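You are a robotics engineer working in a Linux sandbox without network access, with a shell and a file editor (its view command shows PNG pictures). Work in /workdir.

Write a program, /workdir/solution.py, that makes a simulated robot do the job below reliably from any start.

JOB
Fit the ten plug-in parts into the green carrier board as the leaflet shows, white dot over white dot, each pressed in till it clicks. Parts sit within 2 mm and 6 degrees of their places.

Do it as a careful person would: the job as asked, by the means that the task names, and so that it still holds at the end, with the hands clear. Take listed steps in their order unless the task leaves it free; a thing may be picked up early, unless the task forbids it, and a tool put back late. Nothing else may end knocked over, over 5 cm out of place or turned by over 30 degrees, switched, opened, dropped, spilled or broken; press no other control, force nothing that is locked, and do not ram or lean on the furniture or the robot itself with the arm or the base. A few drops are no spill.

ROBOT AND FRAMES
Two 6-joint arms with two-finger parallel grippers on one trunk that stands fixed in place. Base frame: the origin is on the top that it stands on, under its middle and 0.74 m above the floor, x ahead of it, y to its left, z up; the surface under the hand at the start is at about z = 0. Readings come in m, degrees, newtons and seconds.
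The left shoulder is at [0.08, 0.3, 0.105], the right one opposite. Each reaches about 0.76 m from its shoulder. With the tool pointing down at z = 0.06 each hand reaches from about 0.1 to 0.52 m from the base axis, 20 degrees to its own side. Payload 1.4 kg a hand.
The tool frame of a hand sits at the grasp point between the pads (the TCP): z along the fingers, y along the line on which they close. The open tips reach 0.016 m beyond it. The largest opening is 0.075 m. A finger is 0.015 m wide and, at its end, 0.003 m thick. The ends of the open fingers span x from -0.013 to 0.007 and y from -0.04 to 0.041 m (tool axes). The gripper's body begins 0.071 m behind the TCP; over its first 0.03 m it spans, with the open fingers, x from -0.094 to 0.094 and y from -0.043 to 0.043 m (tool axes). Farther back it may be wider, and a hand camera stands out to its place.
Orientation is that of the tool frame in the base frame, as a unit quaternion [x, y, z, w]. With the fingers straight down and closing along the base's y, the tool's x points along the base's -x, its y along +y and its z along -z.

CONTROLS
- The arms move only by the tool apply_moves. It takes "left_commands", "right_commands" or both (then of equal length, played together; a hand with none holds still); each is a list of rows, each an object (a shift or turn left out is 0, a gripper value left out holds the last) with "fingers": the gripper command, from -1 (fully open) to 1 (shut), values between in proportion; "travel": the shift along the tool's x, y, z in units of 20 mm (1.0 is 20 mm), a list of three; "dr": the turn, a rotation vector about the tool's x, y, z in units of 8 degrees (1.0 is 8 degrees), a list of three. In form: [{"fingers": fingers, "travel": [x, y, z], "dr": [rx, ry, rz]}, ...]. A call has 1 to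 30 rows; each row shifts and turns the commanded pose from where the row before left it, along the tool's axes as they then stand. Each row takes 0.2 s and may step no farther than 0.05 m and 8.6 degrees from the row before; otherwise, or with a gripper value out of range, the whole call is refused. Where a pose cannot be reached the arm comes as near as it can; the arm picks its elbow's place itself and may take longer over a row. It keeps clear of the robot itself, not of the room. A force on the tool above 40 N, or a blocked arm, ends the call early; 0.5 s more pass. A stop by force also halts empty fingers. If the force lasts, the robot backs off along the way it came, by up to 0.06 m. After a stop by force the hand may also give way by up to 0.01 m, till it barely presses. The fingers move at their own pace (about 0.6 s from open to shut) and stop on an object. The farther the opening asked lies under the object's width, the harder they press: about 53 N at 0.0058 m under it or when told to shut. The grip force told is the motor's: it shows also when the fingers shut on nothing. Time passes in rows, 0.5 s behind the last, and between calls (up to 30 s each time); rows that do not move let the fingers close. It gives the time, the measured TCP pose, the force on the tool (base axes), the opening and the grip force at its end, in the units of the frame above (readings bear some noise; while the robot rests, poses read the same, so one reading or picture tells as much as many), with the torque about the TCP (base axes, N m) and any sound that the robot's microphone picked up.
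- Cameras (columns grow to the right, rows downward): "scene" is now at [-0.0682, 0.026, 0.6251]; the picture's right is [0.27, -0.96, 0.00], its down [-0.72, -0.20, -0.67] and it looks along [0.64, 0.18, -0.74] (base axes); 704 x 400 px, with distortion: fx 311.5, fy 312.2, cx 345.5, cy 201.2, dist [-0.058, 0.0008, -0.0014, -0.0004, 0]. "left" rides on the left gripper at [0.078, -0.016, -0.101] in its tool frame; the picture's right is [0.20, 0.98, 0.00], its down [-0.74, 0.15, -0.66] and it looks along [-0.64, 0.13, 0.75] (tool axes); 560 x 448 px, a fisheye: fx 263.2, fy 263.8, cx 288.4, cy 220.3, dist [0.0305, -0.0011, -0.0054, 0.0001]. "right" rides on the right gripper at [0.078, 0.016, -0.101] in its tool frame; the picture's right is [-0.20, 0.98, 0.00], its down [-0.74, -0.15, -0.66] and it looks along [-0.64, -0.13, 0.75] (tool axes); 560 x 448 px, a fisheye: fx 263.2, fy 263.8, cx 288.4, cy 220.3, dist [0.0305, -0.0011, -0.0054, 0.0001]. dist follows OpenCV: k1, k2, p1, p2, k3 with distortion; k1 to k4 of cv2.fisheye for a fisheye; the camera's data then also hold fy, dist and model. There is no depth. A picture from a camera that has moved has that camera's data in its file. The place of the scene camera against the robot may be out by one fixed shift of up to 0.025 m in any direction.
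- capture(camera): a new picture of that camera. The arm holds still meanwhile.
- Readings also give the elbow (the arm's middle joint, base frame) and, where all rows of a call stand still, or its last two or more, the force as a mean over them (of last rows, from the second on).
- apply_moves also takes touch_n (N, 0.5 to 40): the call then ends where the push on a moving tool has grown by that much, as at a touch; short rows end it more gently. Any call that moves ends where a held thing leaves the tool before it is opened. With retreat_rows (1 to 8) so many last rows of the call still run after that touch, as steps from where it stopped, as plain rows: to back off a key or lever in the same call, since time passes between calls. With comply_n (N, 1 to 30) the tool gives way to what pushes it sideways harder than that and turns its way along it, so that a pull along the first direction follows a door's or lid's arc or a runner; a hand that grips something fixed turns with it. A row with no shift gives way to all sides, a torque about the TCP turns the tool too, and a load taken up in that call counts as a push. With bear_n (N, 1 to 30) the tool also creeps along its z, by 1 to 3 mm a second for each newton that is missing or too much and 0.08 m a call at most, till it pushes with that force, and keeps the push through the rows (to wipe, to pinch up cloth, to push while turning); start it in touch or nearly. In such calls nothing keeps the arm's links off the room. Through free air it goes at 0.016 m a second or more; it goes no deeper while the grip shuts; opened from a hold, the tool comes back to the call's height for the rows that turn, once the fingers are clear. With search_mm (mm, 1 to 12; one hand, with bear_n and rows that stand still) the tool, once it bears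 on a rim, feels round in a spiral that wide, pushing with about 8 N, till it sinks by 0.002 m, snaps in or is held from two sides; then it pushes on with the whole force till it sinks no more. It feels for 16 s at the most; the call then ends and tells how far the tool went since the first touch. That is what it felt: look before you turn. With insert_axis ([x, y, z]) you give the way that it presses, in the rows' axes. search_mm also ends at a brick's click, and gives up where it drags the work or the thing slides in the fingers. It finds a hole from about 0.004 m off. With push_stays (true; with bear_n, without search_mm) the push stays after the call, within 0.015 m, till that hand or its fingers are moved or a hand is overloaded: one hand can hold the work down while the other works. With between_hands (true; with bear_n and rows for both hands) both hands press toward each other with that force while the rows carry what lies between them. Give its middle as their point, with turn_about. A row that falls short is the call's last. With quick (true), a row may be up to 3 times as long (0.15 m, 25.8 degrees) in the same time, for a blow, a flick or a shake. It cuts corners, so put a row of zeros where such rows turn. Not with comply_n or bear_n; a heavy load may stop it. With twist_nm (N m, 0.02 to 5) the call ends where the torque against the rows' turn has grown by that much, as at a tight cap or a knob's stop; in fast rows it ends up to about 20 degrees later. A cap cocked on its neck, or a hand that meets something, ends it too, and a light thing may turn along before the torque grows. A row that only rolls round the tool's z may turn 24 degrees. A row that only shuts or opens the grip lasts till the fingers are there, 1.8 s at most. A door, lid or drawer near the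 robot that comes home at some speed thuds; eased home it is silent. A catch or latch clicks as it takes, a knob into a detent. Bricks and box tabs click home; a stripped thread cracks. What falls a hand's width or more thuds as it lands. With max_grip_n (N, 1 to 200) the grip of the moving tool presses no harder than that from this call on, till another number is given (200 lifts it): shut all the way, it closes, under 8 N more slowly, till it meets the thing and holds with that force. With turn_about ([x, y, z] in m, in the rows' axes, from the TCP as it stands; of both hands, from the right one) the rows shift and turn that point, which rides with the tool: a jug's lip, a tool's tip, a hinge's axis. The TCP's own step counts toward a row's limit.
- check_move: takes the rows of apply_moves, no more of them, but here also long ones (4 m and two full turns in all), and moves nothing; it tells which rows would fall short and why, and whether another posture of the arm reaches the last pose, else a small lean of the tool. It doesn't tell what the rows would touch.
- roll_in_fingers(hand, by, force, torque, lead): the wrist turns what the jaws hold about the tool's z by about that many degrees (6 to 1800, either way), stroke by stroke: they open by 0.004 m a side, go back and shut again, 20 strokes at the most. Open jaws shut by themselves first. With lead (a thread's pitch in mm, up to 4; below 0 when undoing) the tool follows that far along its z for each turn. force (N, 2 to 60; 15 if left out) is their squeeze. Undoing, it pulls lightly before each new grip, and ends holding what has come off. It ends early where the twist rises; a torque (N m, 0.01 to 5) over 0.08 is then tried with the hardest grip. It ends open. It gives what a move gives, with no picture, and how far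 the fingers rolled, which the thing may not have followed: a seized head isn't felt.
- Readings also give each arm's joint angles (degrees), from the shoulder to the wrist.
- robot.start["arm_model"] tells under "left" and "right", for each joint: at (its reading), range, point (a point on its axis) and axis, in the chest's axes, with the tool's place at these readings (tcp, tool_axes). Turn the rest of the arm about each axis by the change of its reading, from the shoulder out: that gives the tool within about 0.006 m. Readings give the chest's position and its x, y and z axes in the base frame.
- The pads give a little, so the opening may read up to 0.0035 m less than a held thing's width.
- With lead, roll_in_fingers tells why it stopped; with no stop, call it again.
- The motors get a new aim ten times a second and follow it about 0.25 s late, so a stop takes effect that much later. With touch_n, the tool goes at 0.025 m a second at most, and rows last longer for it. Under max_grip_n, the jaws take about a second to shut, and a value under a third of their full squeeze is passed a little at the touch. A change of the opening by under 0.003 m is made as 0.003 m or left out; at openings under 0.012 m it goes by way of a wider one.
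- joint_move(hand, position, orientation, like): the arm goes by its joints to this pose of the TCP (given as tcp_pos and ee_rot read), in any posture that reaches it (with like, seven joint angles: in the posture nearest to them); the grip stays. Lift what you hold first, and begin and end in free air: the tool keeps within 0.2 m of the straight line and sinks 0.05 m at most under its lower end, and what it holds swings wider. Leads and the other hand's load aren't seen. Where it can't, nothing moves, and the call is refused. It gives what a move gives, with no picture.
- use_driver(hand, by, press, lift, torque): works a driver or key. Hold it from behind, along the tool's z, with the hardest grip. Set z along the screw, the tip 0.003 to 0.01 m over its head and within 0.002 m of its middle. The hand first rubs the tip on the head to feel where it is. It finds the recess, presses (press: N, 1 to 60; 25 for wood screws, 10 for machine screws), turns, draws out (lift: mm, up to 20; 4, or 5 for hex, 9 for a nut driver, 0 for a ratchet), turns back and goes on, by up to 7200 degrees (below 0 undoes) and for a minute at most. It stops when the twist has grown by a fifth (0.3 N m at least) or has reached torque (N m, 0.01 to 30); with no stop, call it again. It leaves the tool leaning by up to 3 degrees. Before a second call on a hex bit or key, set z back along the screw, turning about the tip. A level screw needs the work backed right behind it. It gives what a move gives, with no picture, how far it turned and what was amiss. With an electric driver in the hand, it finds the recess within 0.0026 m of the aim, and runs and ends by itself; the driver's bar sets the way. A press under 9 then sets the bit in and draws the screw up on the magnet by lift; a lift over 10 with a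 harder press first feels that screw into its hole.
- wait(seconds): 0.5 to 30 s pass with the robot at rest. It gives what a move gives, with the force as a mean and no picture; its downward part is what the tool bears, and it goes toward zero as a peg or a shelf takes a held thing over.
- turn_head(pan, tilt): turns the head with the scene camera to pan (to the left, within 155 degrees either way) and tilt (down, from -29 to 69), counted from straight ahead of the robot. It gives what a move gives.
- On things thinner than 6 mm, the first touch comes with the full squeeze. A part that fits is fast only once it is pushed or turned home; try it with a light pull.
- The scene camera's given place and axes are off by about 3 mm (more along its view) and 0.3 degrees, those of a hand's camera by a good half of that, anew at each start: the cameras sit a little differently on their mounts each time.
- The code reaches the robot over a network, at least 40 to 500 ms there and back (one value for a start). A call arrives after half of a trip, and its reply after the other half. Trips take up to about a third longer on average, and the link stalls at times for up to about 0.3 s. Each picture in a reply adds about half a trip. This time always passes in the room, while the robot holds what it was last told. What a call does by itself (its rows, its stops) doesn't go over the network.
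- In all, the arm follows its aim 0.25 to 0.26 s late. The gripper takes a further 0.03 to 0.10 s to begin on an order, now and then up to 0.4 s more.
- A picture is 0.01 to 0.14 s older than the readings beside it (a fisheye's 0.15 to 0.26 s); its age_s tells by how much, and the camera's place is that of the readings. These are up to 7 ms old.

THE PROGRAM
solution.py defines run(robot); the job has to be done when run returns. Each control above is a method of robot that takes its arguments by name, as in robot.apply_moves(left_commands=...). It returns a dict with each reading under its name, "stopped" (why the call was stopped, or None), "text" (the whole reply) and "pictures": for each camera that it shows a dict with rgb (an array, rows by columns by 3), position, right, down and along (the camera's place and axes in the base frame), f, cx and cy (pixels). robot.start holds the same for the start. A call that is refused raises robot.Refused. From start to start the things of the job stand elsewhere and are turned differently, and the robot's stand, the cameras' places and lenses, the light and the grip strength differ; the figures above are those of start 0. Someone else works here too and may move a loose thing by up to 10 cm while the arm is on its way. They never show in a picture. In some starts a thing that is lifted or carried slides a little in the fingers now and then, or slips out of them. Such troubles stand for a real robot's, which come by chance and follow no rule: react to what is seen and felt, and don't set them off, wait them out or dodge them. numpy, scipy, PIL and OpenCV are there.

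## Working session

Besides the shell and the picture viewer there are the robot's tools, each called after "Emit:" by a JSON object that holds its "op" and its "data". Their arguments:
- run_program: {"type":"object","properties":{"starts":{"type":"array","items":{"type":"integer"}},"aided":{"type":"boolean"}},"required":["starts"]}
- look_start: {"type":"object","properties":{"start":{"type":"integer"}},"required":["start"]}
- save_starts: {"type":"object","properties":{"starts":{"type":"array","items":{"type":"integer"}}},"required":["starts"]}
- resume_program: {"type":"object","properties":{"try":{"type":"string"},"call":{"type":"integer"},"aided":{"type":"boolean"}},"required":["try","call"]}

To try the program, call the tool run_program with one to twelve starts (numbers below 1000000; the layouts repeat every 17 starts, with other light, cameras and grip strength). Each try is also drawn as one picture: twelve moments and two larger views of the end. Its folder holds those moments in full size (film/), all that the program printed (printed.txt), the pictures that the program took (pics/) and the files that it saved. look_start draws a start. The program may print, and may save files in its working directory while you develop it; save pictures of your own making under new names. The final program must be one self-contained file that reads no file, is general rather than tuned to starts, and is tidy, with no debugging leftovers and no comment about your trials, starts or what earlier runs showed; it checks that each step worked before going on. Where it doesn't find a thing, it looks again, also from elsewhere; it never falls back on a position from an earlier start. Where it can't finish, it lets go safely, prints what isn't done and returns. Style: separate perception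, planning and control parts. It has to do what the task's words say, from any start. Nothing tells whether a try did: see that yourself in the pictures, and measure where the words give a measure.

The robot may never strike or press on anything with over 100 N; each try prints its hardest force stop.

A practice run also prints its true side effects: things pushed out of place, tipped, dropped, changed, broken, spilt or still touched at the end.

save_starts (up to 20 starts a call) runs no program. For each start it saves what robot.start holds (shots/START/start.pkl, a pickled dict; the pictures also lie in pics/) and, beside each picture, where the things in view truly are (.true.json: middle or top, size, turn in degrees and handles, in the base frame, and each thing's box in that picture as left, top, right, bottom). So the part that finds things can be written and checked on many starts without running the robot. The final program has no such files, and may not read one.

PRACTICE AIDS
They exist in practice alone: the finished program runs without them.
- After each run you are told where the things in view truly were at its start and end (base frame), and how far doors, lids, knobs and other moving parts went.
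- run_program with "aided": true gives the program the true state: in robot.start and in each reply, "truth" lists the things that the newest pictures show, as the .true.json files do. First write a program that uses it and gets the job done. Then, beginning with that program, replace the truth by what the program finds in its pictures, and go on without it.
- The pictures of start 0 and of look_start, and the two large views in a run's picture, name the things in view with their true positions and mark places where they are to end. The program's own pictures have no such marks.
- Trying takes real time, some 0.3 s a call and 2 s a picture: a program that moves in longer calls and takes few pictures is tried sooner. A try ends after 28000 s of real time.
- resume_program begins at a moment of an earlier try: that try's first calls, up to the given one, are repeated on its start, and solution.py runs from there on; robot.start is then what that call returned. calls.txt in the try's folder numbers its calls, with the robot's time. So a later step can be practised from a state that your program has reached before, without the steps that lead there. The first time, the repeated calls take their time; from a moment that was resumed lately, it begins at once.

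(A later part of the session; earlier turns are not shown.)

View /workdir/pics/mont0.png

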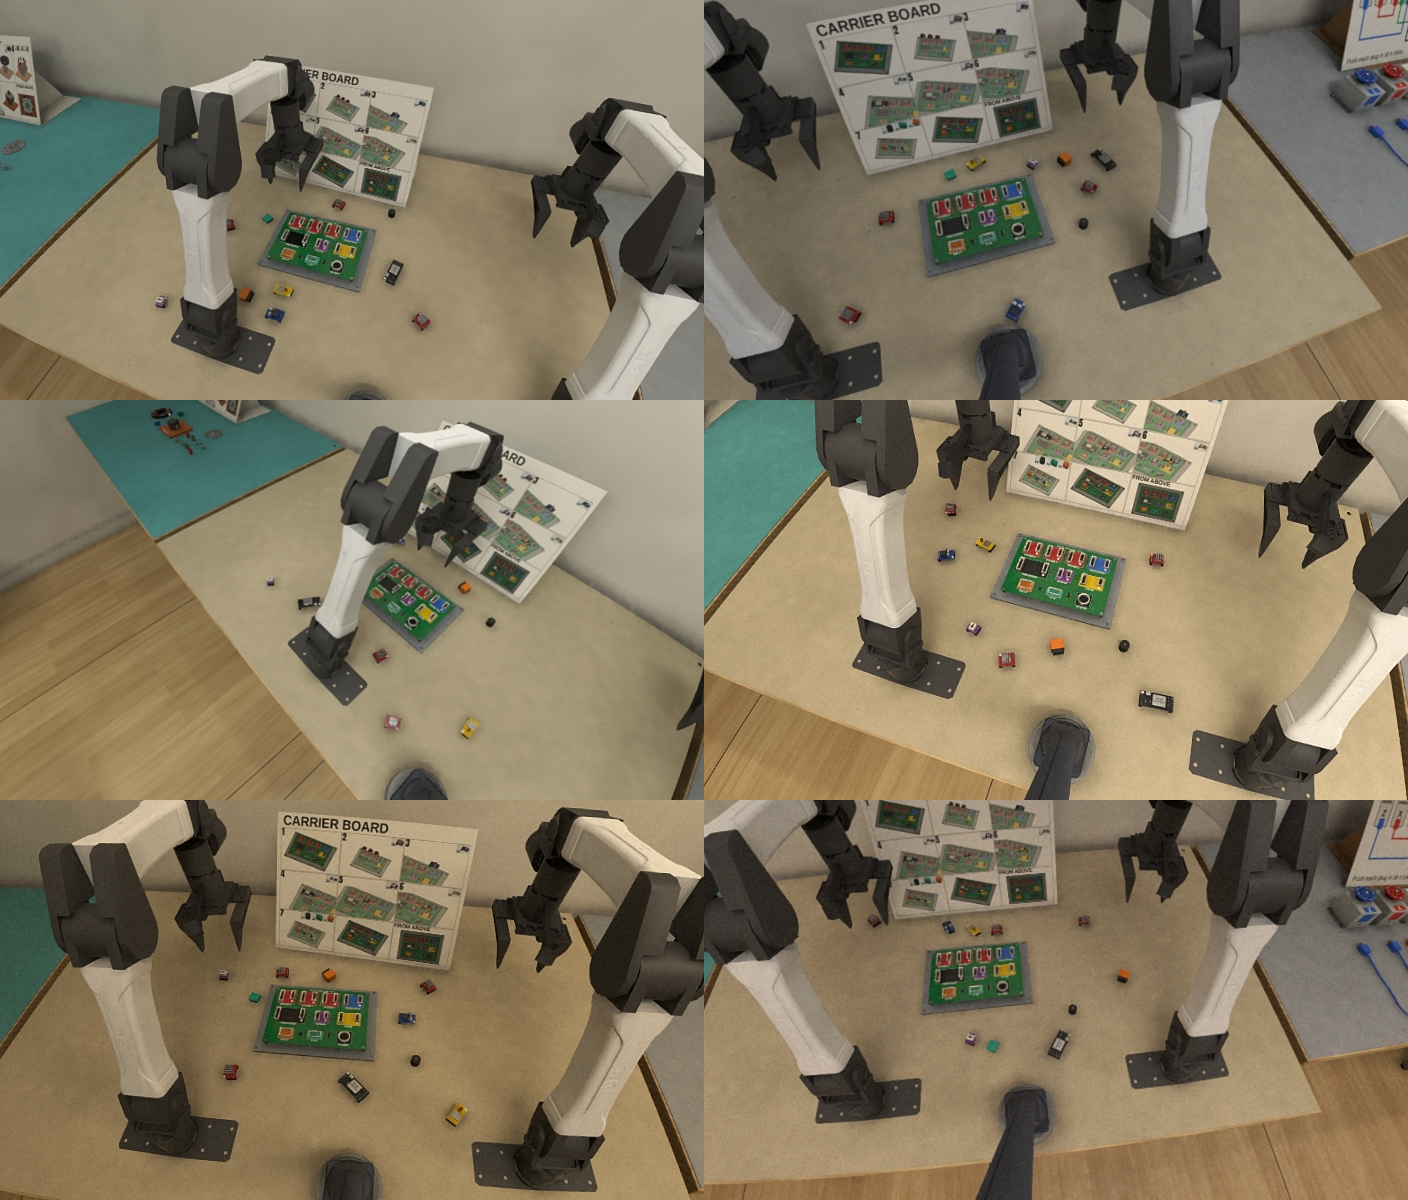

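View /workdir/pics/mont1.png

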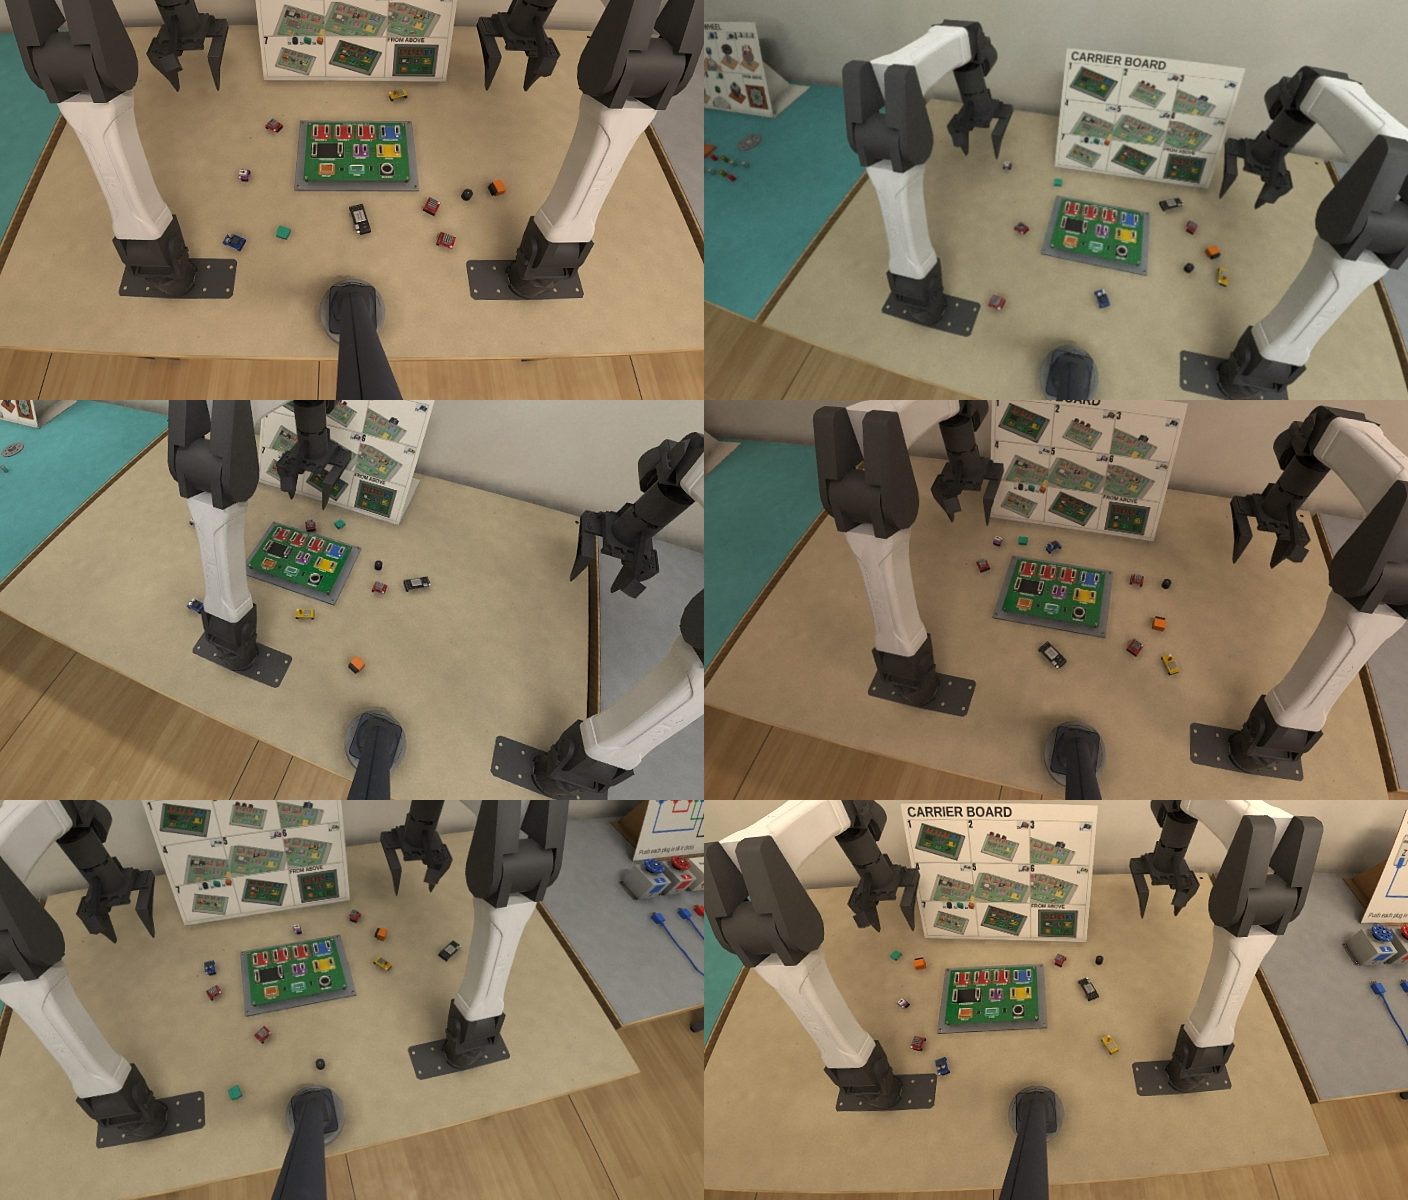

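View /workdir/pics/mont2.png

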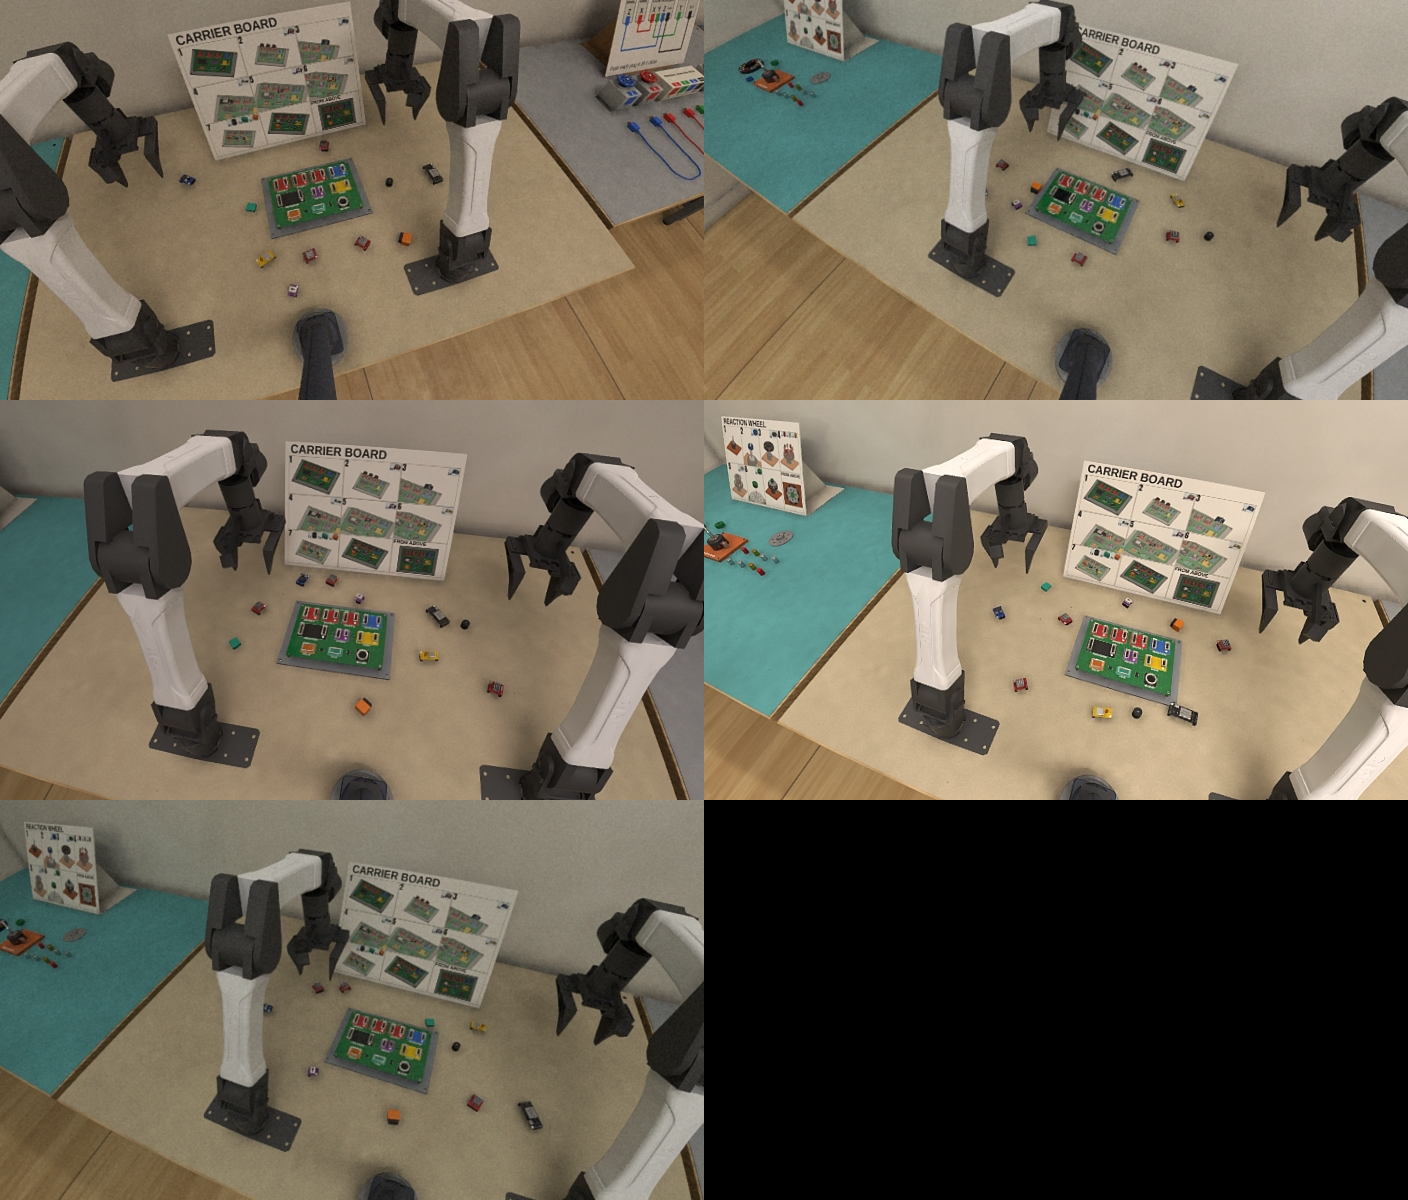

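```bash
mkdir -p /workdir/dev && cd /workdir && cat > solution.py <<'EOF'
import numpy as np, pickle, os, sys, time
from scipy.spatial.transform import Rotation as Rot

def pose(r, h):
    return np.array(r[h+'_tcp_pos']), Rot.from_quat(r[h+'_ee_rot']).as_matrix()

DOWN = np.diag([-1., 1., -1.])
def ori(yaw=0, pitch=0):
    return Rot.from_euler('z', yaw, degrees=True).as_matrix() @ Rot.from_euler('y', -pitch, degrees=True).as_matrix() @ DOWN

def rows_to(p0, R0, p1, R1, step=0.03, turn=7.):
    rv = Rot.from_matrix(R0.T @ R1).as_rotvec()
    n = int(max(1, np.ceil(np.linalg.norm(p1-p0)/step), np.ceil(np.degrees(np.linalg.norm(rv))/turn)))
    rows = []
    for i in range(n):
        R = R0 @ Rot.from_rotvec(rv*i/n).as_matrix()
        rows.append({'travel': list(R.T@(p1-p0)/n/0.02), 'dr': list(np.degrees(rv)/n/8)})
    return rows

def run(robot):
    print(os.getcwd(), os.listdir('.'), os.path.exists('/workdir/dev'), os.cpu_count(), sys.version)
    print(dir(robot))
    r = robot.start
    print(r.keys()); print(r.get('truth'))
    log = []
    h = 'left'
    p, R = pose(r, h)
    def go(p1, R1, cap=True):
        nonlocal p, R
        p1 = np.array(p1, float)
        rows = rows_to(p, R, p1, R1)
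        t=time.time()
        print('check', robot.check_move(**{h+'_commands': rows})['text'])
        r = robot.apply_moves(**{h+'_commands': rows})
        p, R = p1, R1
        pm, Rm = pose(r, h)
        print('cmd', p1, 'err', np.round((pm-p1)*1000,1), np.round(np.degrees(Rot.from_matrix(Rm@R1.T).as_rotvec()),2), r['stopped'], list(r['pictures']), time.time()-t)
        log.append(r)
        if cap:
            t=time.time()
            c = robot.capture(camera=h)
            print(time.time()-t)
            log.append(c)
        return r
    r = go([0.38, 0.2, 0.16], ori(0, 0))
    print(r['text']); print(r.keys()); print(log[-1]['text']); print(log[-1].keys())
    for y in (0.14, 0.0, -0.12):
        go([0.47, y, 0.20], ori(0, 35))
        go([0.46, y, 0.13], ori(0, 35))
        go([0.45, y, 0.07], ori(0, 30))
    go([0.34, 0.0, 0.14], ori(0, 0))
    go([0.31, 0.0, 0.10], ori(0, -25))
    go([0.29, 0.04, 0.07], ori(0, -25))
    go([0.29, -0.05, 0.07], ori(0, -25))
    go([0.33, 0.0, 0.07], ori(0, 0))
    pickle.dump(log, open('log.pkl','wb'))
EOF
```

```text
(no output)
```

Emit:
{"op": "run_program", "data": {"starts": [6], "aided": true}}

```text
start 6: the program ran to its end; ended at 35 s after 45 calls; force stops 0; side effects: none; picture: runs/003_start6/film.png
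truly, at the start (base frame, m): motor driver module middle [0.129, -0.169, 0.011], turned -113.0 degrees; motor driver module middle [0.385, 0.164, 0.011], turned -126.0 degrees; motor driver module middle [0.198, -0.15, 0.011], turned -30.0 degrees; regulator module middle [0.125, 0.209, 0.01], turned 67.0 degrees; processor module middle [0.171, -0.015, 0.007], turned -165.0 degrees; motion sensor module middle [0.264, 0.21, 0.009], turned 171.0 degrees; radio module middle [0.477, -0.104, 0.01], turned 108.0 degrees; power relay middle [0.236, -0.28, 0.009], turned 17.0 degrees; fuse cartridge middle [0.143, 0.124, 0.005], turned 72.0 degrees; round buzzer middle [0.221, -0.22, 0.009], turned 50.0 degrees; leaflet middle [0.617, -0.009, 0.133], turned -90.0 degrees
truly, at the end (base frame, m): motor driver module middle [0.129, -0.169, 0.011], turned -113.0 degrees; motor driver module middle [0.385, 0.164, 0.011], turned -126.0 degrees; motor driver module middle [0.198, -0.15, 0.011], turned -30.0 degrees; regulator module middle [0.125, 0.209, 0.01], turned 67.0 degrees; processor module middle [0.171, -0.015, 0.007], turned -165.0 degrees; motion sensor module middle [0.264, 0.21, 0.009], turned 171.0 degrees; radio module middle [0.477, -0.104, 0.01], turned 108.0 degrees; power relay middle [0.236, -0.28, 0.009], turned 17.0 degrees; fuse cartridge middle [0.143, 0.124, 0.005], turned 72.0 degrees; round buzzer middle [0.221, -0.22, 0.009], turned 50.0 degrees; leaflet middle [0.617, -0.009, 0.133], turned -90.0 degrees
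right_tcp_pos', 'right_ee_rot', 'right_wrist_force', 'right_torque', 'right_width', 'right_gripper_force', 'right_joint angles', 'right_elbow', "left joints allow a turn about the tool's z of", 'chest position', 'chest axes', 'head pan, tilt', 'truth', 'pictures'])
taken
dict_keys(['stopped', 'text', 'taken', 'truth', 'pictures'])
check every row is in reach
cmd [0.47 0.14 0.2 ] err [ 0.   6.9 -9.1] [ 0.36  1.28 -0.01] None [] 0.4464871883392334
0.45531415939331055
check every row is in reach
cmd [0.46 0.14 0.13] err [ 0.4  8.  -8.6] [ 0.21  1.03 -0.29] None [] 0.4792139530181885
0.42493391036987305
check every row is in reach
cmd [0.45 0.14 0.07] err [1.5 8.3 1.3] [ 0.39 -0.6  -0.13] None [] 0.35540270805358887
0.4378347396850586
check every row is in reach
cmd [0.47 0.   0.2 ] err [2.8 3.7 5.6] [-1.52 -1.36 -0.12] None [] 0.526932954788208
0.5515131950378418
check every row is in reach
cmd [0.46 0.   0.13] err [ 2.4  4.9 -4.8] [ 0.07  0.56 -0.22] None [] 0.36499738693237305
0.523822546005249
check every row is in reach
cmd [0.45 0.   0.07] err [1.7 5.3 4.5] [ 0.06 -0.96 -0.22] None [] 0.3890376091003418
0.4615752696990967
check left hand would fall short: row 4, 5, 6 (row 4: the arm can't take that pose from this posture; short by 0.03 m and 1.0 degrees; no clear posture reaches the last pose from here; it does with the tool turned by [0.0, -30.0, 0.0] degrees about the base axes)
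cmd [ 0.47 -0.12  0.2 ] err [ -5.6  62.9 -54.7] [-2.32  0.92 -0.25] None [] 0.5364642143249512
0.4663970470428467
check every row is in reach
cmd [ 0.46 -0.12  0.13] err [-14.3  66.2 -71.8] [ 0.43  3.68 -0.22] None [] 0.3657536506652832
0.4606959819793701
check every row is in reach
cmd [ 0.45 -0.12  0.07] err [-10.2  64.7 -45.9] [-0.41  0.82 -0.23] None [] 0.3647446632385254
0.57570481300354
check every row is in reach
cmd [0.34 0.   0.14] err [-10.   62.  -69.6] [0.34 1.95 0.11] None [] 0.5148160457611084
0.49158573150634766
check every row is in reach
cmd [0.31 0.   0.1 ] err [-13.1  63.4 -61.2] [-0.27  1.24 -0.17] None [] 0.4184987545013428
0.502051830291748
check every row is in reach
cmd [0.29 0.04 0.07] err [  1.8  31.5 -40.9] [-8.77 -0.91  3.35] None [] 0.3953976631164551
0.49008917808532715
check every row is in reach
cmd [ 0.29 -0.05  0.07] err [  2.6 105.2 -34.7] [ 2.49 -0.85 -2.55] None [] 0.41571688652038574
0.4796786308288574
check every row is in reach
cmd [0.33 0.   0.07] err [-37.3  62.6 -36.2] [-2.87  8.83 -0.8 ] None [] 0.46604061126708984
0.5861718654632568
```

```bash
cd /workdir/runs/003_start6; ls . pics film; cat printed.txt | cut -c1-1500 | head -60; cat calls.txt | head -20
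```

```text
.:
calls.txt
film
film.png
log.pkl
pics
printed.txt
solution.py

film:
00_0s.png
01_5s.png
02_5s.png
03_12s.png
04_17s.png
05_17s.png
06_23s.png
07_23s.png
08_28s.png
09_34s.png
10_34s.png
11_35s.png

pics:
000_left.json
000_left.png
000_right.json
000_right.png
000_scene.json
000_scene.png
003_left.json
003_left.png
006_left.json
006_left.png
010_left.json
010_left.png
013_left.json
013_left.png
017_left.json
017_left.png
020_left.json
020_left.png
023_left.json
023_left.png
027_left.json
027_left.png
030_left.json
030_left.png
034_left.json
034_left.png
037_left.json
037_left.png
040_left.json
040_left.png
044_left.json
044_left.png
047_left.json
047_left.png
051_left.json
051_left.png
/workdir/runs/003_start6 ['.link', 'solution.py', 'printed.txt', 'pics'] True 2 3.13.15 (main, Aug  5 2026, 12:25:43) [GCC 15.3.0]
['Refused', '__class__', '__delattr__', '__dict__', '__dir__', '__doc__', '__eq__', '__firstlineno__', '__format__', '__ge__', '__getattr__', '__getattribute__', '__getstate__', '__gt__', '__hash__', '__init__', '__init_subclass__', '__le__', '__lt__', '__module__', '__ne__', '__new__', '__reduce__', '__reduce_ex__', '__repr__', '__setattr__', '__sizeof__', '__static_attributes__', '__str__', '__subclasshook__', '__weakref__', '_answer', '_n', 'start']
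dict_keys(['stopped', 'text', 'time', 'left_tcp_pos', 'left_ee_rot', 'left_wrist_force', 'left_torque', 'left_width', 'left_gripper_force', 'left_joint angles', 'left_elbow', 'right_tcp_pos', 'right_ee_rot', 'right_wrist_force', 'right_torque', 'right_width', 'right_gripper_force', 'right_joint angles', 'right_elbow', 'chest position', 'chest axes', 'head pan, tilt', 'truth', 'pictures', 'arm_model'])
[{'name': 'motor driver module', 'centre': [0.129, -0.169, 0.011], 'size': [0.028, 0.024, 0.021], 'yaw': -113.0, 'tilt': 0, 'foot_top_z': [0.0, 0.021]}, {'name': 'motor driver module', 'centre': [0.385, 0.164, 0.011], 'size': [0.028, 0.024, 0.021], 'yaw': -126.0, 'tilt': 0, 'foot_top_z': [0.0, 0.021]}, {'name': 'motor driver module', 'centre': [0.198, -0.15, 0.011], 'size': [0.028, 0.024, 0.021], 'yaw': -30.0, 'tilt': 0, 'foot_top_z': [0.0, 0.021]}, {'name': 'regulator module', 'centre': [0.125, 0.209, 0.01], 'size': [0.034, 0.022, 0.02], 'yaw': 67.0, 'tilt': 0, 'foot_top_z': [0.0, 0.02]}, {'name': 'processor module', 'centre': [0.171, -0.015, 0.007], 'size': [0.056, 0.026, 0.014], 'yaw': -165.0, 'tilt': 0, 'foot_top_z': [0.0, 0.014]}, {'name': 'motion sensor module', 'centre': [0.264, 0.21, 0.009], 'size': [0.022, 0.018, 0.018], 'yaw': 171.0, 'tilt': 0, 'foot_top_z': [0.0, 0.018]}, {'name': 'radio module', 'centre': [0.477, -0.104, 0.01], 'size': [0.038, 0.02, 0.02], 'yaw': 108.0, 'tilt': 0, 'foot_top_z': [0.0, 0.02]}, {'name': 'power relay', 'centre': [0.236, -0.28, 0.009], 'size': [0.024, 0.018, 0.025], 'yaw': 17.0, 'tilt': 90, 'foot_top_z': [0.0, 0.018]}, {'name': 'fuse cartridge', 'centre': [0.143, 0.124, 0.005], 'size': [0.022, 0.01, 0.02], 'yaw': 72.0, 'tilt': 90, 'foot_top_z': [0.0, 0.01]}, {'name': 'round buzzer', 'centre': [0.221, -0.22, 0.009], 'size': [0.018, 0.018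, 0.017], 'yaw': 50.0, 'tilt': 0, 'foot_top_z': [0.0, 0.017]}, {'name': 'leaflet', 'centre': [0.617, 
check left hand would fall short: row 4 (row 4: joint 4 at its end (1 is at the shoulder); short by 0.006 m and 0.0 degrees; no clear posture reaches the last pose from here; it does with the tool turned by [-15.0, 0.0, 0.0] degrees about the base axes)
cmd [0.38 0.2  0.16] err [ 4.1  5.1 -9.7] [-0.46 -0.11 -0.11] None [] 0.35694241523742676
0.5324103832244873
time: 1.8
left_tcp_pos: [0.3841, 0.2051, 0.1503]
left_ee_rot: [0.001, 1.0, -0.004, 0.001]
left_wrist_force: [-2.5, 2.4, -5.0]
left_torque: [-0.06, -0.18, -0.07]
left_width: 0.075
left_gripper_force: 0.0
left_joint angles: [14.3, 25.0, 0.0, 68.2, 86.6, 89.6, 14.2]
left_elbow: [0.1879, 0.2681, 0.3439]
left hand out of reach, approached as far as the arm can: row 4 (row 4: joint 4 at its end (1 is at the shoulder); short by 0.006 m and 0.0 degrees)
right_tcp_pos: [0.3991, -0.2943, 0.1209]
right_ee_rot: [0.003, 1.0, 0.006, -0.01]
right_wrist_force: [0.5, -0.4, -0.6]
right_torque: [-0.03, 0.02, 0.0]
right_width: 0.075
right_gripper_force: 0.0
right_joint angles: [0.5, 26.1, 0.0, 73.5, 81.5, 89.3, 0.8]
right_elbow: [0.196, -0.2991, 0.342]
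left joints allow a turn about the tool's z of: [140.0, -100.0]
chest position: [-0.0, 0.0, 0.105]
chest axes: [[1.0, 0.0, 0.0], [0.0, 1.0, 0.0], [0.0, 0.0, 1.0]]
head pan, tilt: [0.3, 62.5]
dict_keys(['stopped', 'text', 'time', 'left_tcp_pos', 'left_ee_rot', 'left_wrist_force', 'left_torque', 'left_width', 'left_gripper_force', 'left_joint angles', 'left_elbow', 'left hand out of reach, approached as far as the arm can', 'right_tcp_pos', 'right_ee_rot', 'right_wrist_force', 'right_torque', 'right_width', 'right_gripper_force', 'right_joint angles', 'right_elbow', "left joints allow a turn about the tool's z of", 'chest position', 'chest axes', 'head pan, tilt', 'truth', 'pictures'])
taken
dict_keys(['stopped', 'text', 'taken', 'truth', 'pictures'])
check every row is in reach
cmd [0.47 0.14 0.2 ] err [ 0.   6.9 -9.1] [ 0.36  1.28 -0.01] None [] 0.4464871883392334
0.45531415939331055
check every row is in reach
cmd [0.46 0.14 0.13] err [ 0.4  8.  -8.6] [ 0.21  1.03 -0.29] None [] 0.4792139530181885
0.42493391036987305
check every row is in reach
cmd [0.45 0.14 0.07] err [1.5 8.3 1.3] [ 0.39 -0.6  -0.13] None [] 0.35540270805358887
0.4378347396850586
check every row is in reach
cmd [0.47 0.   0.2 ] err [2.8 3.7 5.6] [-1.52 -1.36 -0.12] None [] 0.526932954788208
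0.5515131950378418
check every row is in reach
cmd [0.46 0.   0.13] err [ 2.4  4.9 -4.8] [ 0.07  0.56 -0.22] None [] 0.36499738693237305
0.523822546005249
check every row is in reach
cmd [0.45 0.   0.07] err [1.7 5.3 4.5] [ 0.06 -0.96 -0.22] None [] 0.3890376091003418
0.4615752696990967
check left hand would fall short: row 4, 5, 6 (row 4: the arm can't take that pose from this posture; short by 0.03 m and 1.0 degrees; no clear posture reaches the last pose from here; it does with the tool turned by [0.0, -30.0, 0.0] degrees about the base axes)
cmd [ 0.47 -0.12  0.2 ] err [ -5.6  62.9 -54.7] [-2.32  0.92 -0.25] None [] 0.5364642143249512
0.4663970470428467
check every row is in reach
cmd [ 0.46 -0.12  0.13] err [-14.3  66.2 -71.8] [ 0.43  3.68 -0.22] None [] 0.3657536506652832
0.4606959819793701
check every row is in reach
cmd [ 0.45 -0.12  0.07] err [-10.2  64.7 -45.9] [-0.41  0.82 -0.23] None [] 0.3647446632385254
0.57570481300354
check every row is in reach
1 0.2 s check_move
2 1.8 s apply_moves
3 2.0 s capture
4 2.5 s check_move
5 4.3 s apply_moves
6 4.7 s capture
7 5.2 s check_move
8 6.6 s apply_moves
9 7.0 s capture
10 7.4 s check_move
11 8.8 s apply_moves
12 9.1 s capture
13 9.5 s check_move
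14 11.8 s apply_moves
15 12.1 s capture
16 12.5 s check_move
17 13.9 s apply_moves
18 14.2 s capture
19 14.6 s check_move
20 16.2 s apply_moves
```

View /workdir/runs/003_start6/film.png

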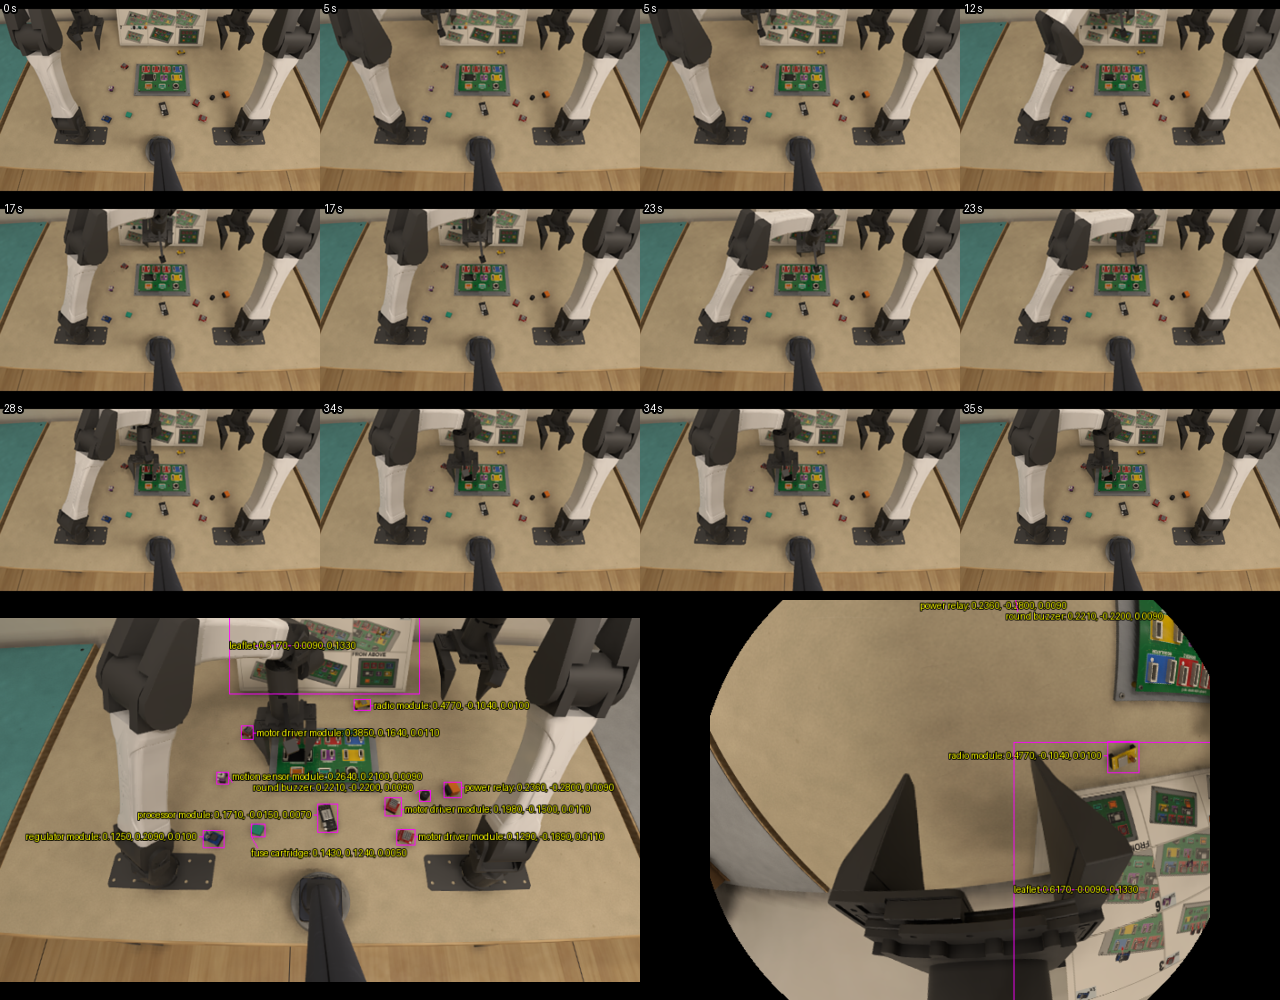

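```bash
cd /workdir/runs/003_start6; python3 -c "
from PIL import Image
import numpy as np
n=['006','010','013','017','020','023']
ims=[np.array(Image.open(f'pics/{k}_left.png').convert('RGB'))[::-1,::-1] for k in n]
Image.fromarray(np.vstack([np.hstack(ims[:3]),np.hstack(ims[3:])])).save('/workdir/pics/a.png')
n=['027','030','034','037','040','051']
ims=[np.array(Image.open(f'pics/{k}_left.png').convert('RGB'))[::-1,::-1] for k in n]
Image.fromarray(np.vstack([np.hstack(ims[:3]),np.hstack(ims[3:])])).save('/workdir/pics/b.png')
"
```

```text
(no output)
```

View /workdir/pics/a.png

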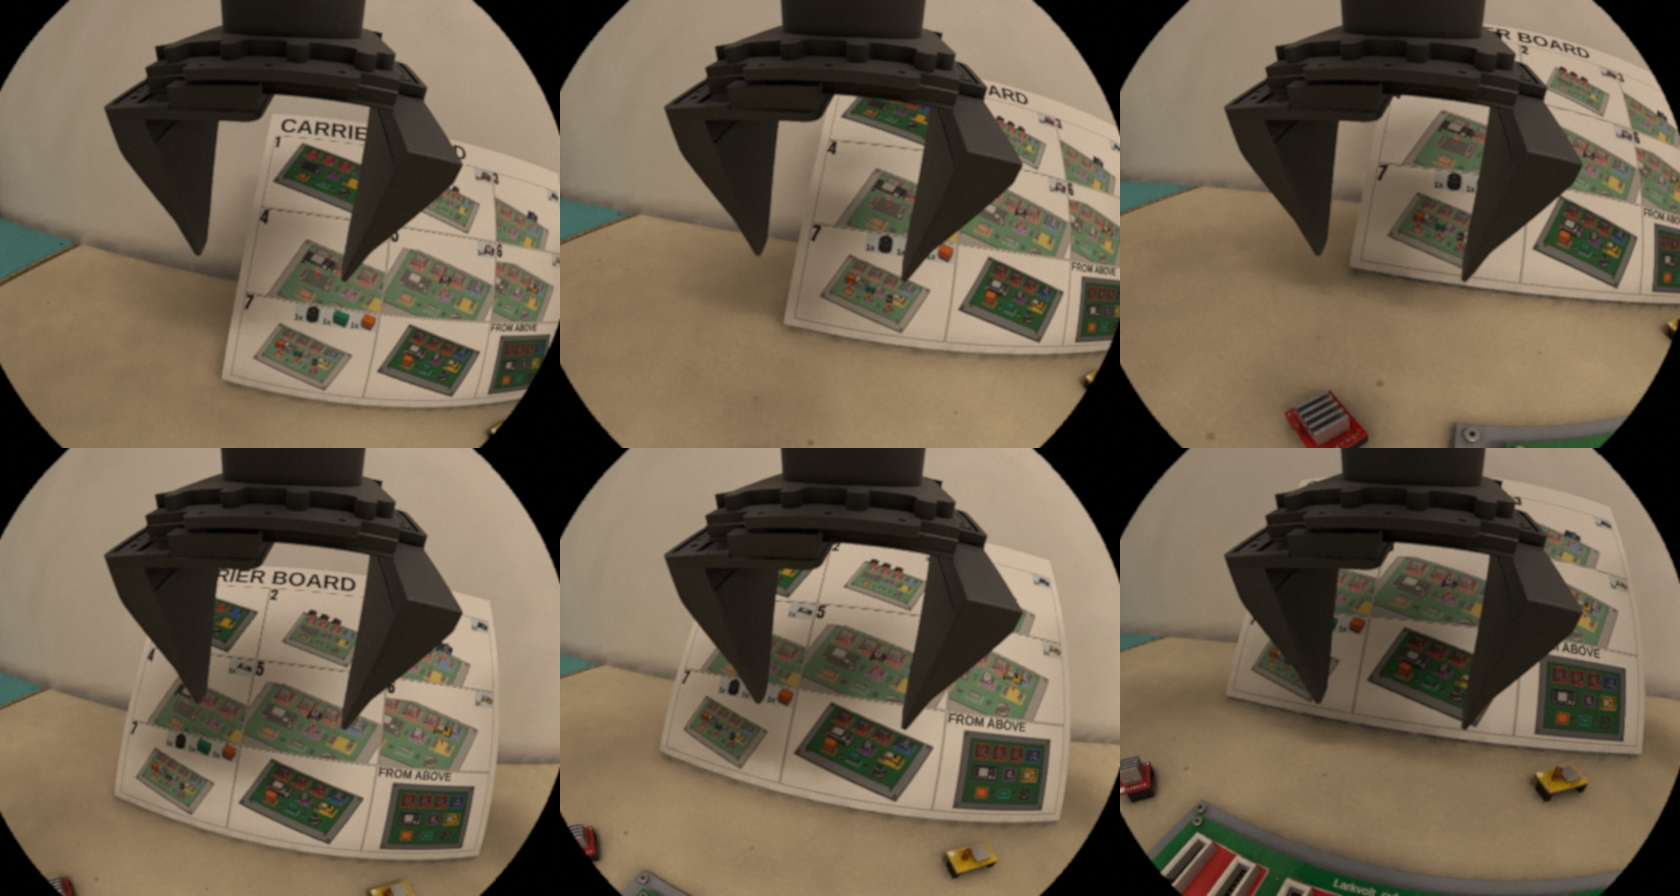

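View /workdir/pics/b.png

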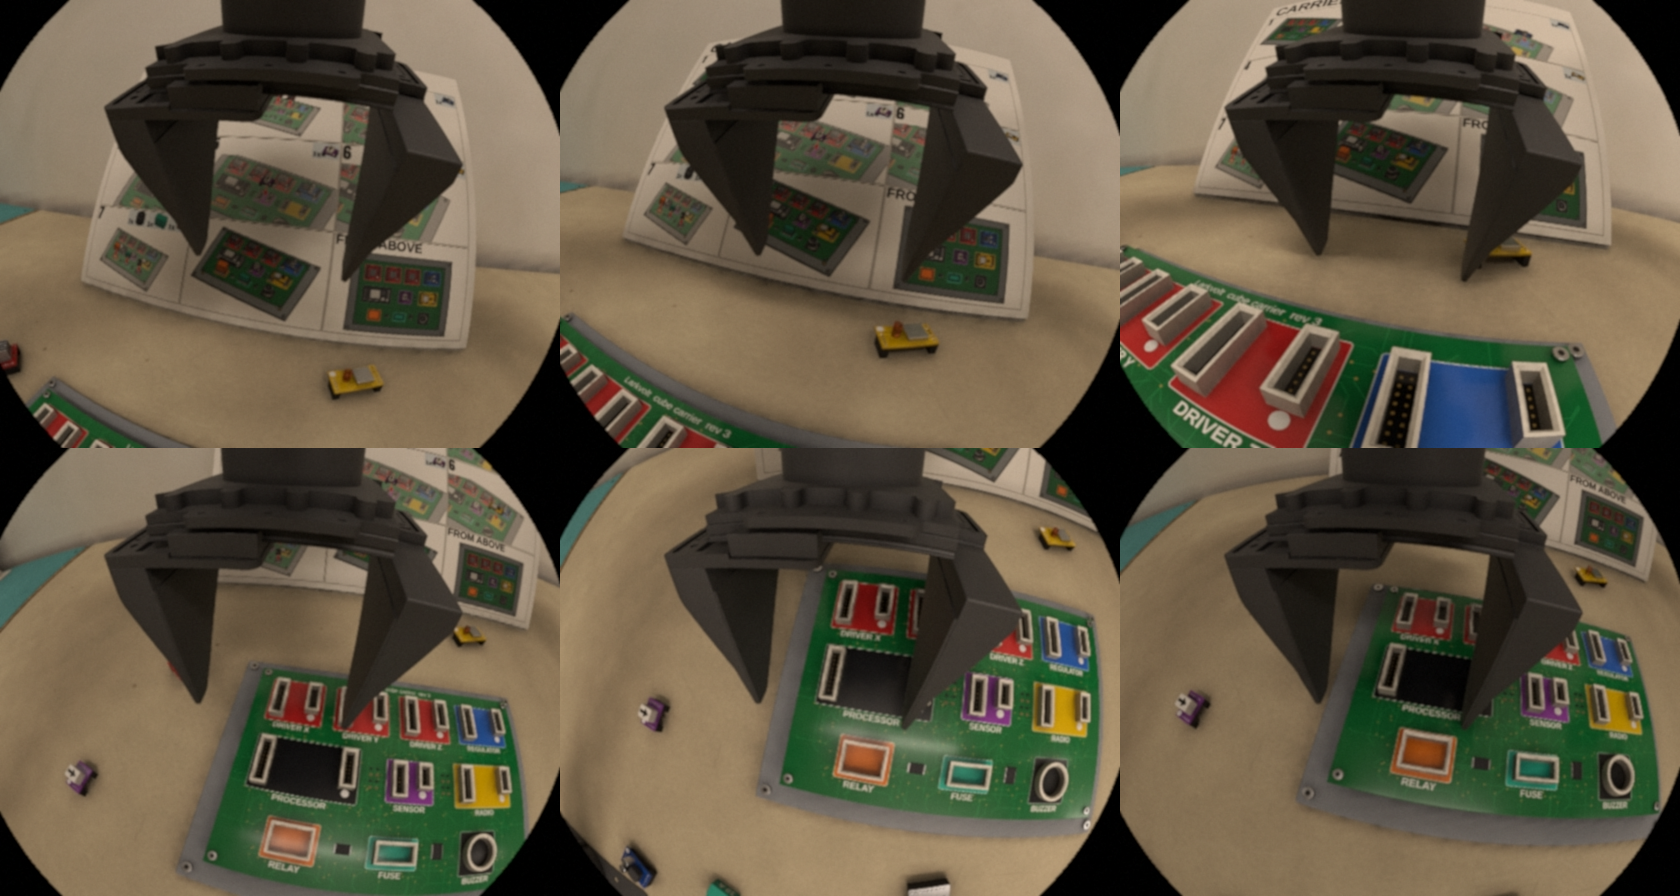

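```bash
cd /workdir; cat > dev/kin0.py <<'EOF'
import pickle, numpy as np
from scipy.spatial.transform import Rotation as Rot
np.set_printoptions(precision=4, suppress=True, linewidth=160)
for s in (0,5,9):
  d=pickle.load(open(f'shots/{s}/start.pkl','rb'))
  for h in ('left','right'):
    m=d['arm_model'][h]
    idx=[0,1,3,4,5,6]
    at=np.array(m['at'])[idx]; P=np.array(m['point'])[idx]; A=np.array(m['axis'])[idx]
    tcp=np.array(m['tcp']); Rt=np.array(m['tool_axes']).T
    ref=np.array([0,0,0,0,90,0.])
    # undo from the tip in
    for j in range(5,-1,-1):
        R=Rot.from_rotvec(A[j]/np.linalg.norm(A[j])*np.radians(ref[j]-at[j])).as_matrix()
        for k in range(j+1,6):
            P[k]=P[j]+R@(P[k]-P[j]); A[k]=R@A[k]
        tcp=P[j]+R@(tcp-P[j]); Rt=R@Rt
    print(s,h); print(np.hstack([P,A])); print(tcp, Rt.ravel())
EOF
python3 dev/kin0.py; python3 - <<'EOF'
import pickle, numpy as np
np.set_printoptions(precision=4, suppress=True, linewidth=160)
from scipy.spatial.transform import Rotation as Rot
for s in range(0,17,2):
    d=pickle.load(open(f'/workdir/shots/{s}/start.pkl','rb'))
    for h in ('left','right'):
        p=d['pictures'][h]; m=d['arm_model'][h]
        R=np.array(m['tool_axes']).T; t=np.array(d[h+'_tcp_pos'])
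        print(s,h,R.T@(p['position']-t), R.T@p['right'], R.T@p['along'], p['f'],p['fy'],p['cx'],p['cy'],p['dist'])
EOF
```

```text
0 left
[[ 0.06    0.3    -0.0409  0.      0.     -1.    ]
 [ 0.08    0.3    -0.     -0.0001  1.      0.    ]
 [ 0.08    0.3     0.264  -0.0001  1.     -0.    ]
 [ 0.0199  0.2999  0.509  -0.0001  1.     -0.    ]
 [-0.0196  0.3     0.5831 -1.0001 -0.0001 -0.    ]
 [ 0.0199  0.2999  0.6183 -0.      0.0001 -1.    ]]
[0.0638 0.3    0.7494] [ 1.     -0.0002  0.      0.0002  1.     -0.0001  0.      0.      1.    ]
0 right
[[ 0.06   -0.3    -0.0409  0.      0.      1.    ]
 [ 0.08   -0.3    -0.      0.      1.      0.    ]
 [ 0.0799 -0.3     0.2641  0.      1.     -0.    ]
 [ 0.0199 -0.2999  0.509   0.      1.     -0.    ]
 [-0.0196 -0.3     0.5831  1.     -0.      0.0001]
 [ 0.0199 -0.3     0.6184 -0.0001  0.      1.    ]]
[ 0.0638 -0.3     0.7493] [ 1.      0.0001 -0.0001 -0.0001  1.      0.      0.0001  0.      1.    ]
5 left
[[ 0.06    0.3    -0.0409  0.      0.     -1.    ]
 [ 0.08    0.3    -0.     -0.      1.      0.    ]
 [ 0.08    0.3     0.264  -0.      1.      0.    ]
 [ 0.02    0.2999  0.509  -0.      1.     -0.    ]
 [-0.0194  0.3     0.583  -1.     -0.      0.0001]
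 [ 0.0201  0.3001  0.6183 -0.     -0.0001 -1.    ]]
[0.064  0.3    0.7493] [ 1.      0.      0.     -0.0001  1.      0.0001 -0.0001 -0.      1.    ]
5 right
[[ 0.06   -0.3    -0.0409  0.      0.      1.    ]
 [ 0.08   -0.3    -0.     -0.0001  1.      0.    ]
 [ 0.08   -0.2999  0.264  -0.0001  1.     -0.    ]
 [ 0.02   -0.3     0.509  -0.0001  1.     -0.    ]
 [-0.0195 -0.3     0.583   1.      0.0001 -0.    ]
 [ 0.02   -0.3001  0.6183  0.0001  0.      1.    ]]
[ 0.064  -0.3     0.7493] [ 1.     -0.0002  0.0001  0.0001  1.      0.     -0.0001 -0.0001  1.    ]
9 left
[[ 0.06    0.3    -0.0409  0.      0.     -1.    ]
 [ 0.08    0.3    -0.     -0.      1.      0.    ]
 [ 0.08    0.3     0.264  -0.      1.      0.    ]
 [ 0.0199  0.2999  0.5089 -0.      1.      0.    ]
 [-0.0196  0.3     0.583  -1.     -0.     -0.0001]
 [ 0.0199  0.3     0.6182  0.0001 -0.0001 -1.    ]]
[0.0639 0.3    0.7492] [ 1.      0.     -0.0001 -0.      1.      0.0001  0.0001 -0.      1.    ]
9 right
[[ 0.06   -0.3    -0.0409  0.      0.      1.    ]
 [ 0.08   -0.3     0.     -0.      1.      0.    ]
 [ 0.08   -0.3     0.264  -0.      1.     -0.    ]
 [ 0.02   -0.2999  0.509  -0.      1.     -0.    ]
 [-0.0194 -0.3     0.5831  1.      0.     -0.0001]
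 [ 0.02   -0.3     0.6184  0.0001 -0.0001  1.    ]]
[ 0.064  -0.3     0.7494] [ 1.     -0.0001  0.0001  0.0001  1.     -0.0001 -0.0001 -0.      1.    ]
0 left [ 0.0772 -0.0157 -0.1006] [0.2022 0.9793 0.0004] [-0.6434  0.1324  0.754 ] 263.2 263.8 288.4 220.3 [ 0.0305 -0.0011 -0.0054  0.0001]
0 right [ 0.078   0.0165 -0.102 ] [-0.2037  0.979   0.0001] [-0.6431 -0.1338  0.754 ] 263.2 263.8 288.4 220.3 [ 0.0305 -0.0011 -0.0054  0.0001]
2 left [ 0.0781 -0.0153 -0.1006] [0.2027 0.9792 0.0001] [-0.6436  0.1333  0.7536] 263.2 263.8 288.4 220.3 [ 0.0305 -0.0011 -0.0054  0.0001]
2 right [ 0.0785  0.0157 -0.1023] [-0.2028  0.9792 -0.0006] [-0.6437 -0.1328  0.7535] 263.2 263.8 288.4 220.3 [ 0.0305 -0.0011 -0.0054  0.0001]
4 left [ 0.0775 -0.0168 -0.1009] [0.2028 0.9792 0.0003] [-0.6427  0.1327  0.7546] 263.2 263.8 288.4 220.3 [ 0.0305 -0.0011 -0.0054  0.0001]
4 right [ 0.0772  0.0163 -0.1025] [-0.2031  0.9792  0.0006] [-0.6425 -0.1336  0.7544] 263.2 263.8 288.4 220.3 [ 0.0305 -0.0011 -0.0054  0.0001]
6 left [ 0.0784 -0.0165 -0.1004] [0.2047 0.9788 0.002 ] [-0.6426  0.1328  0.7546] 263.2 263.8 288.4 220.3 [ 0.0305 -0.0011 -0.0054  0.0001]
6 right [ 0.0775  0.0156 -0.1023] [-0.2008  0.9796  0.0017] [-0.6434 -0.1333  0.7538] 263.2 263.8 288.4 220.3 [ 0.0305 -0.0011 -0.0054  0.0001]
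8 left [ 0.0768 -0.0161 -0.1009] [ 0.2046  0.9788 -0.0004] [-0.6417  0.1344  0.7551] 263.2 263.8 288.4 220.3 [ 0.0305 -0.0011 -0.0054  0.0001]
8 right [ 0.0778  0.0163 -0.1018] [-0.2011  0.9796  0.0005] [-0.6421 -0.1322  0.7551] 263.2 263.8 288.4 220.3 [ 0.0305 -0.0011 -0.0054  0.0001]
10 left [ 0.0776 -0.0165 -0.1005] [0.2025 0.9794 0.0006] [-0.644   0.1328  0.7534] 263.2 263.8 288.4 220.3 [ 0.0305 -0.0011 -0.0054  0.0001]
10 right [ 0.0774  0.0161 -0.1021] [-0.2033  0.9791  0.0002] [-0.6439 -0.1338  0.7534] 263.2 263.8 288.4 220.3 [ 0.0305 -0.0011 -0.0054  0.0001]
12 left [ 0.0771 -0.0155 -0.1006] [0.2039 0.979  0.0009] [-0.6437  0.1334  0.7537] 263.2 263.8 288.4 220.3 [ 0.0305 -0.0011 -0.0054  0.0001]
12 right [ 0.0785  0.0165 -0.1024] [-0.2018  0.9794  0.0008] [-0.644  -0.1333  0.7534] 263.2 263.8 288.4 220.3 [ 0.0305 -0.0011 -0.0054  0.0001]
14 left [ 0.0777 -0.0156 -0.1009] [0.2042 0.9788 0.0004] [-0.6428  0.1336  0.7542] 263.2 263.8 288.4 220.3 [ 0.0305 -0.0011 -0.0054  0.0001]
14 right [ 0.0782  0.0161 -0.1021] [-0.2018  0.9795  0.0003] [-0.6431 -0.1327  0.7542] 263.2 263.8 288.4 220.3 [ 0.0305 -0.0011 -0.0054  0.0001]
16 left [ 0.0784 -0.0161 -0.101 ] [ 0.2024  0.9793 -0.0003] [-0.6429  0.133   0.7544] 263.2 263.8 288.4 220.3 [ 0.0305 -0.0011 -0.0054  0.0001]
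16 right [ 0.0776  0.0155 -0.1018] [-0.2031  0.979  -0.0003] [-0.6425 -0.1331  0.7546] 263.2 263.8 288.4 220.3 [ 0.0305 -0.0011 -0.0054  0.0001]
```

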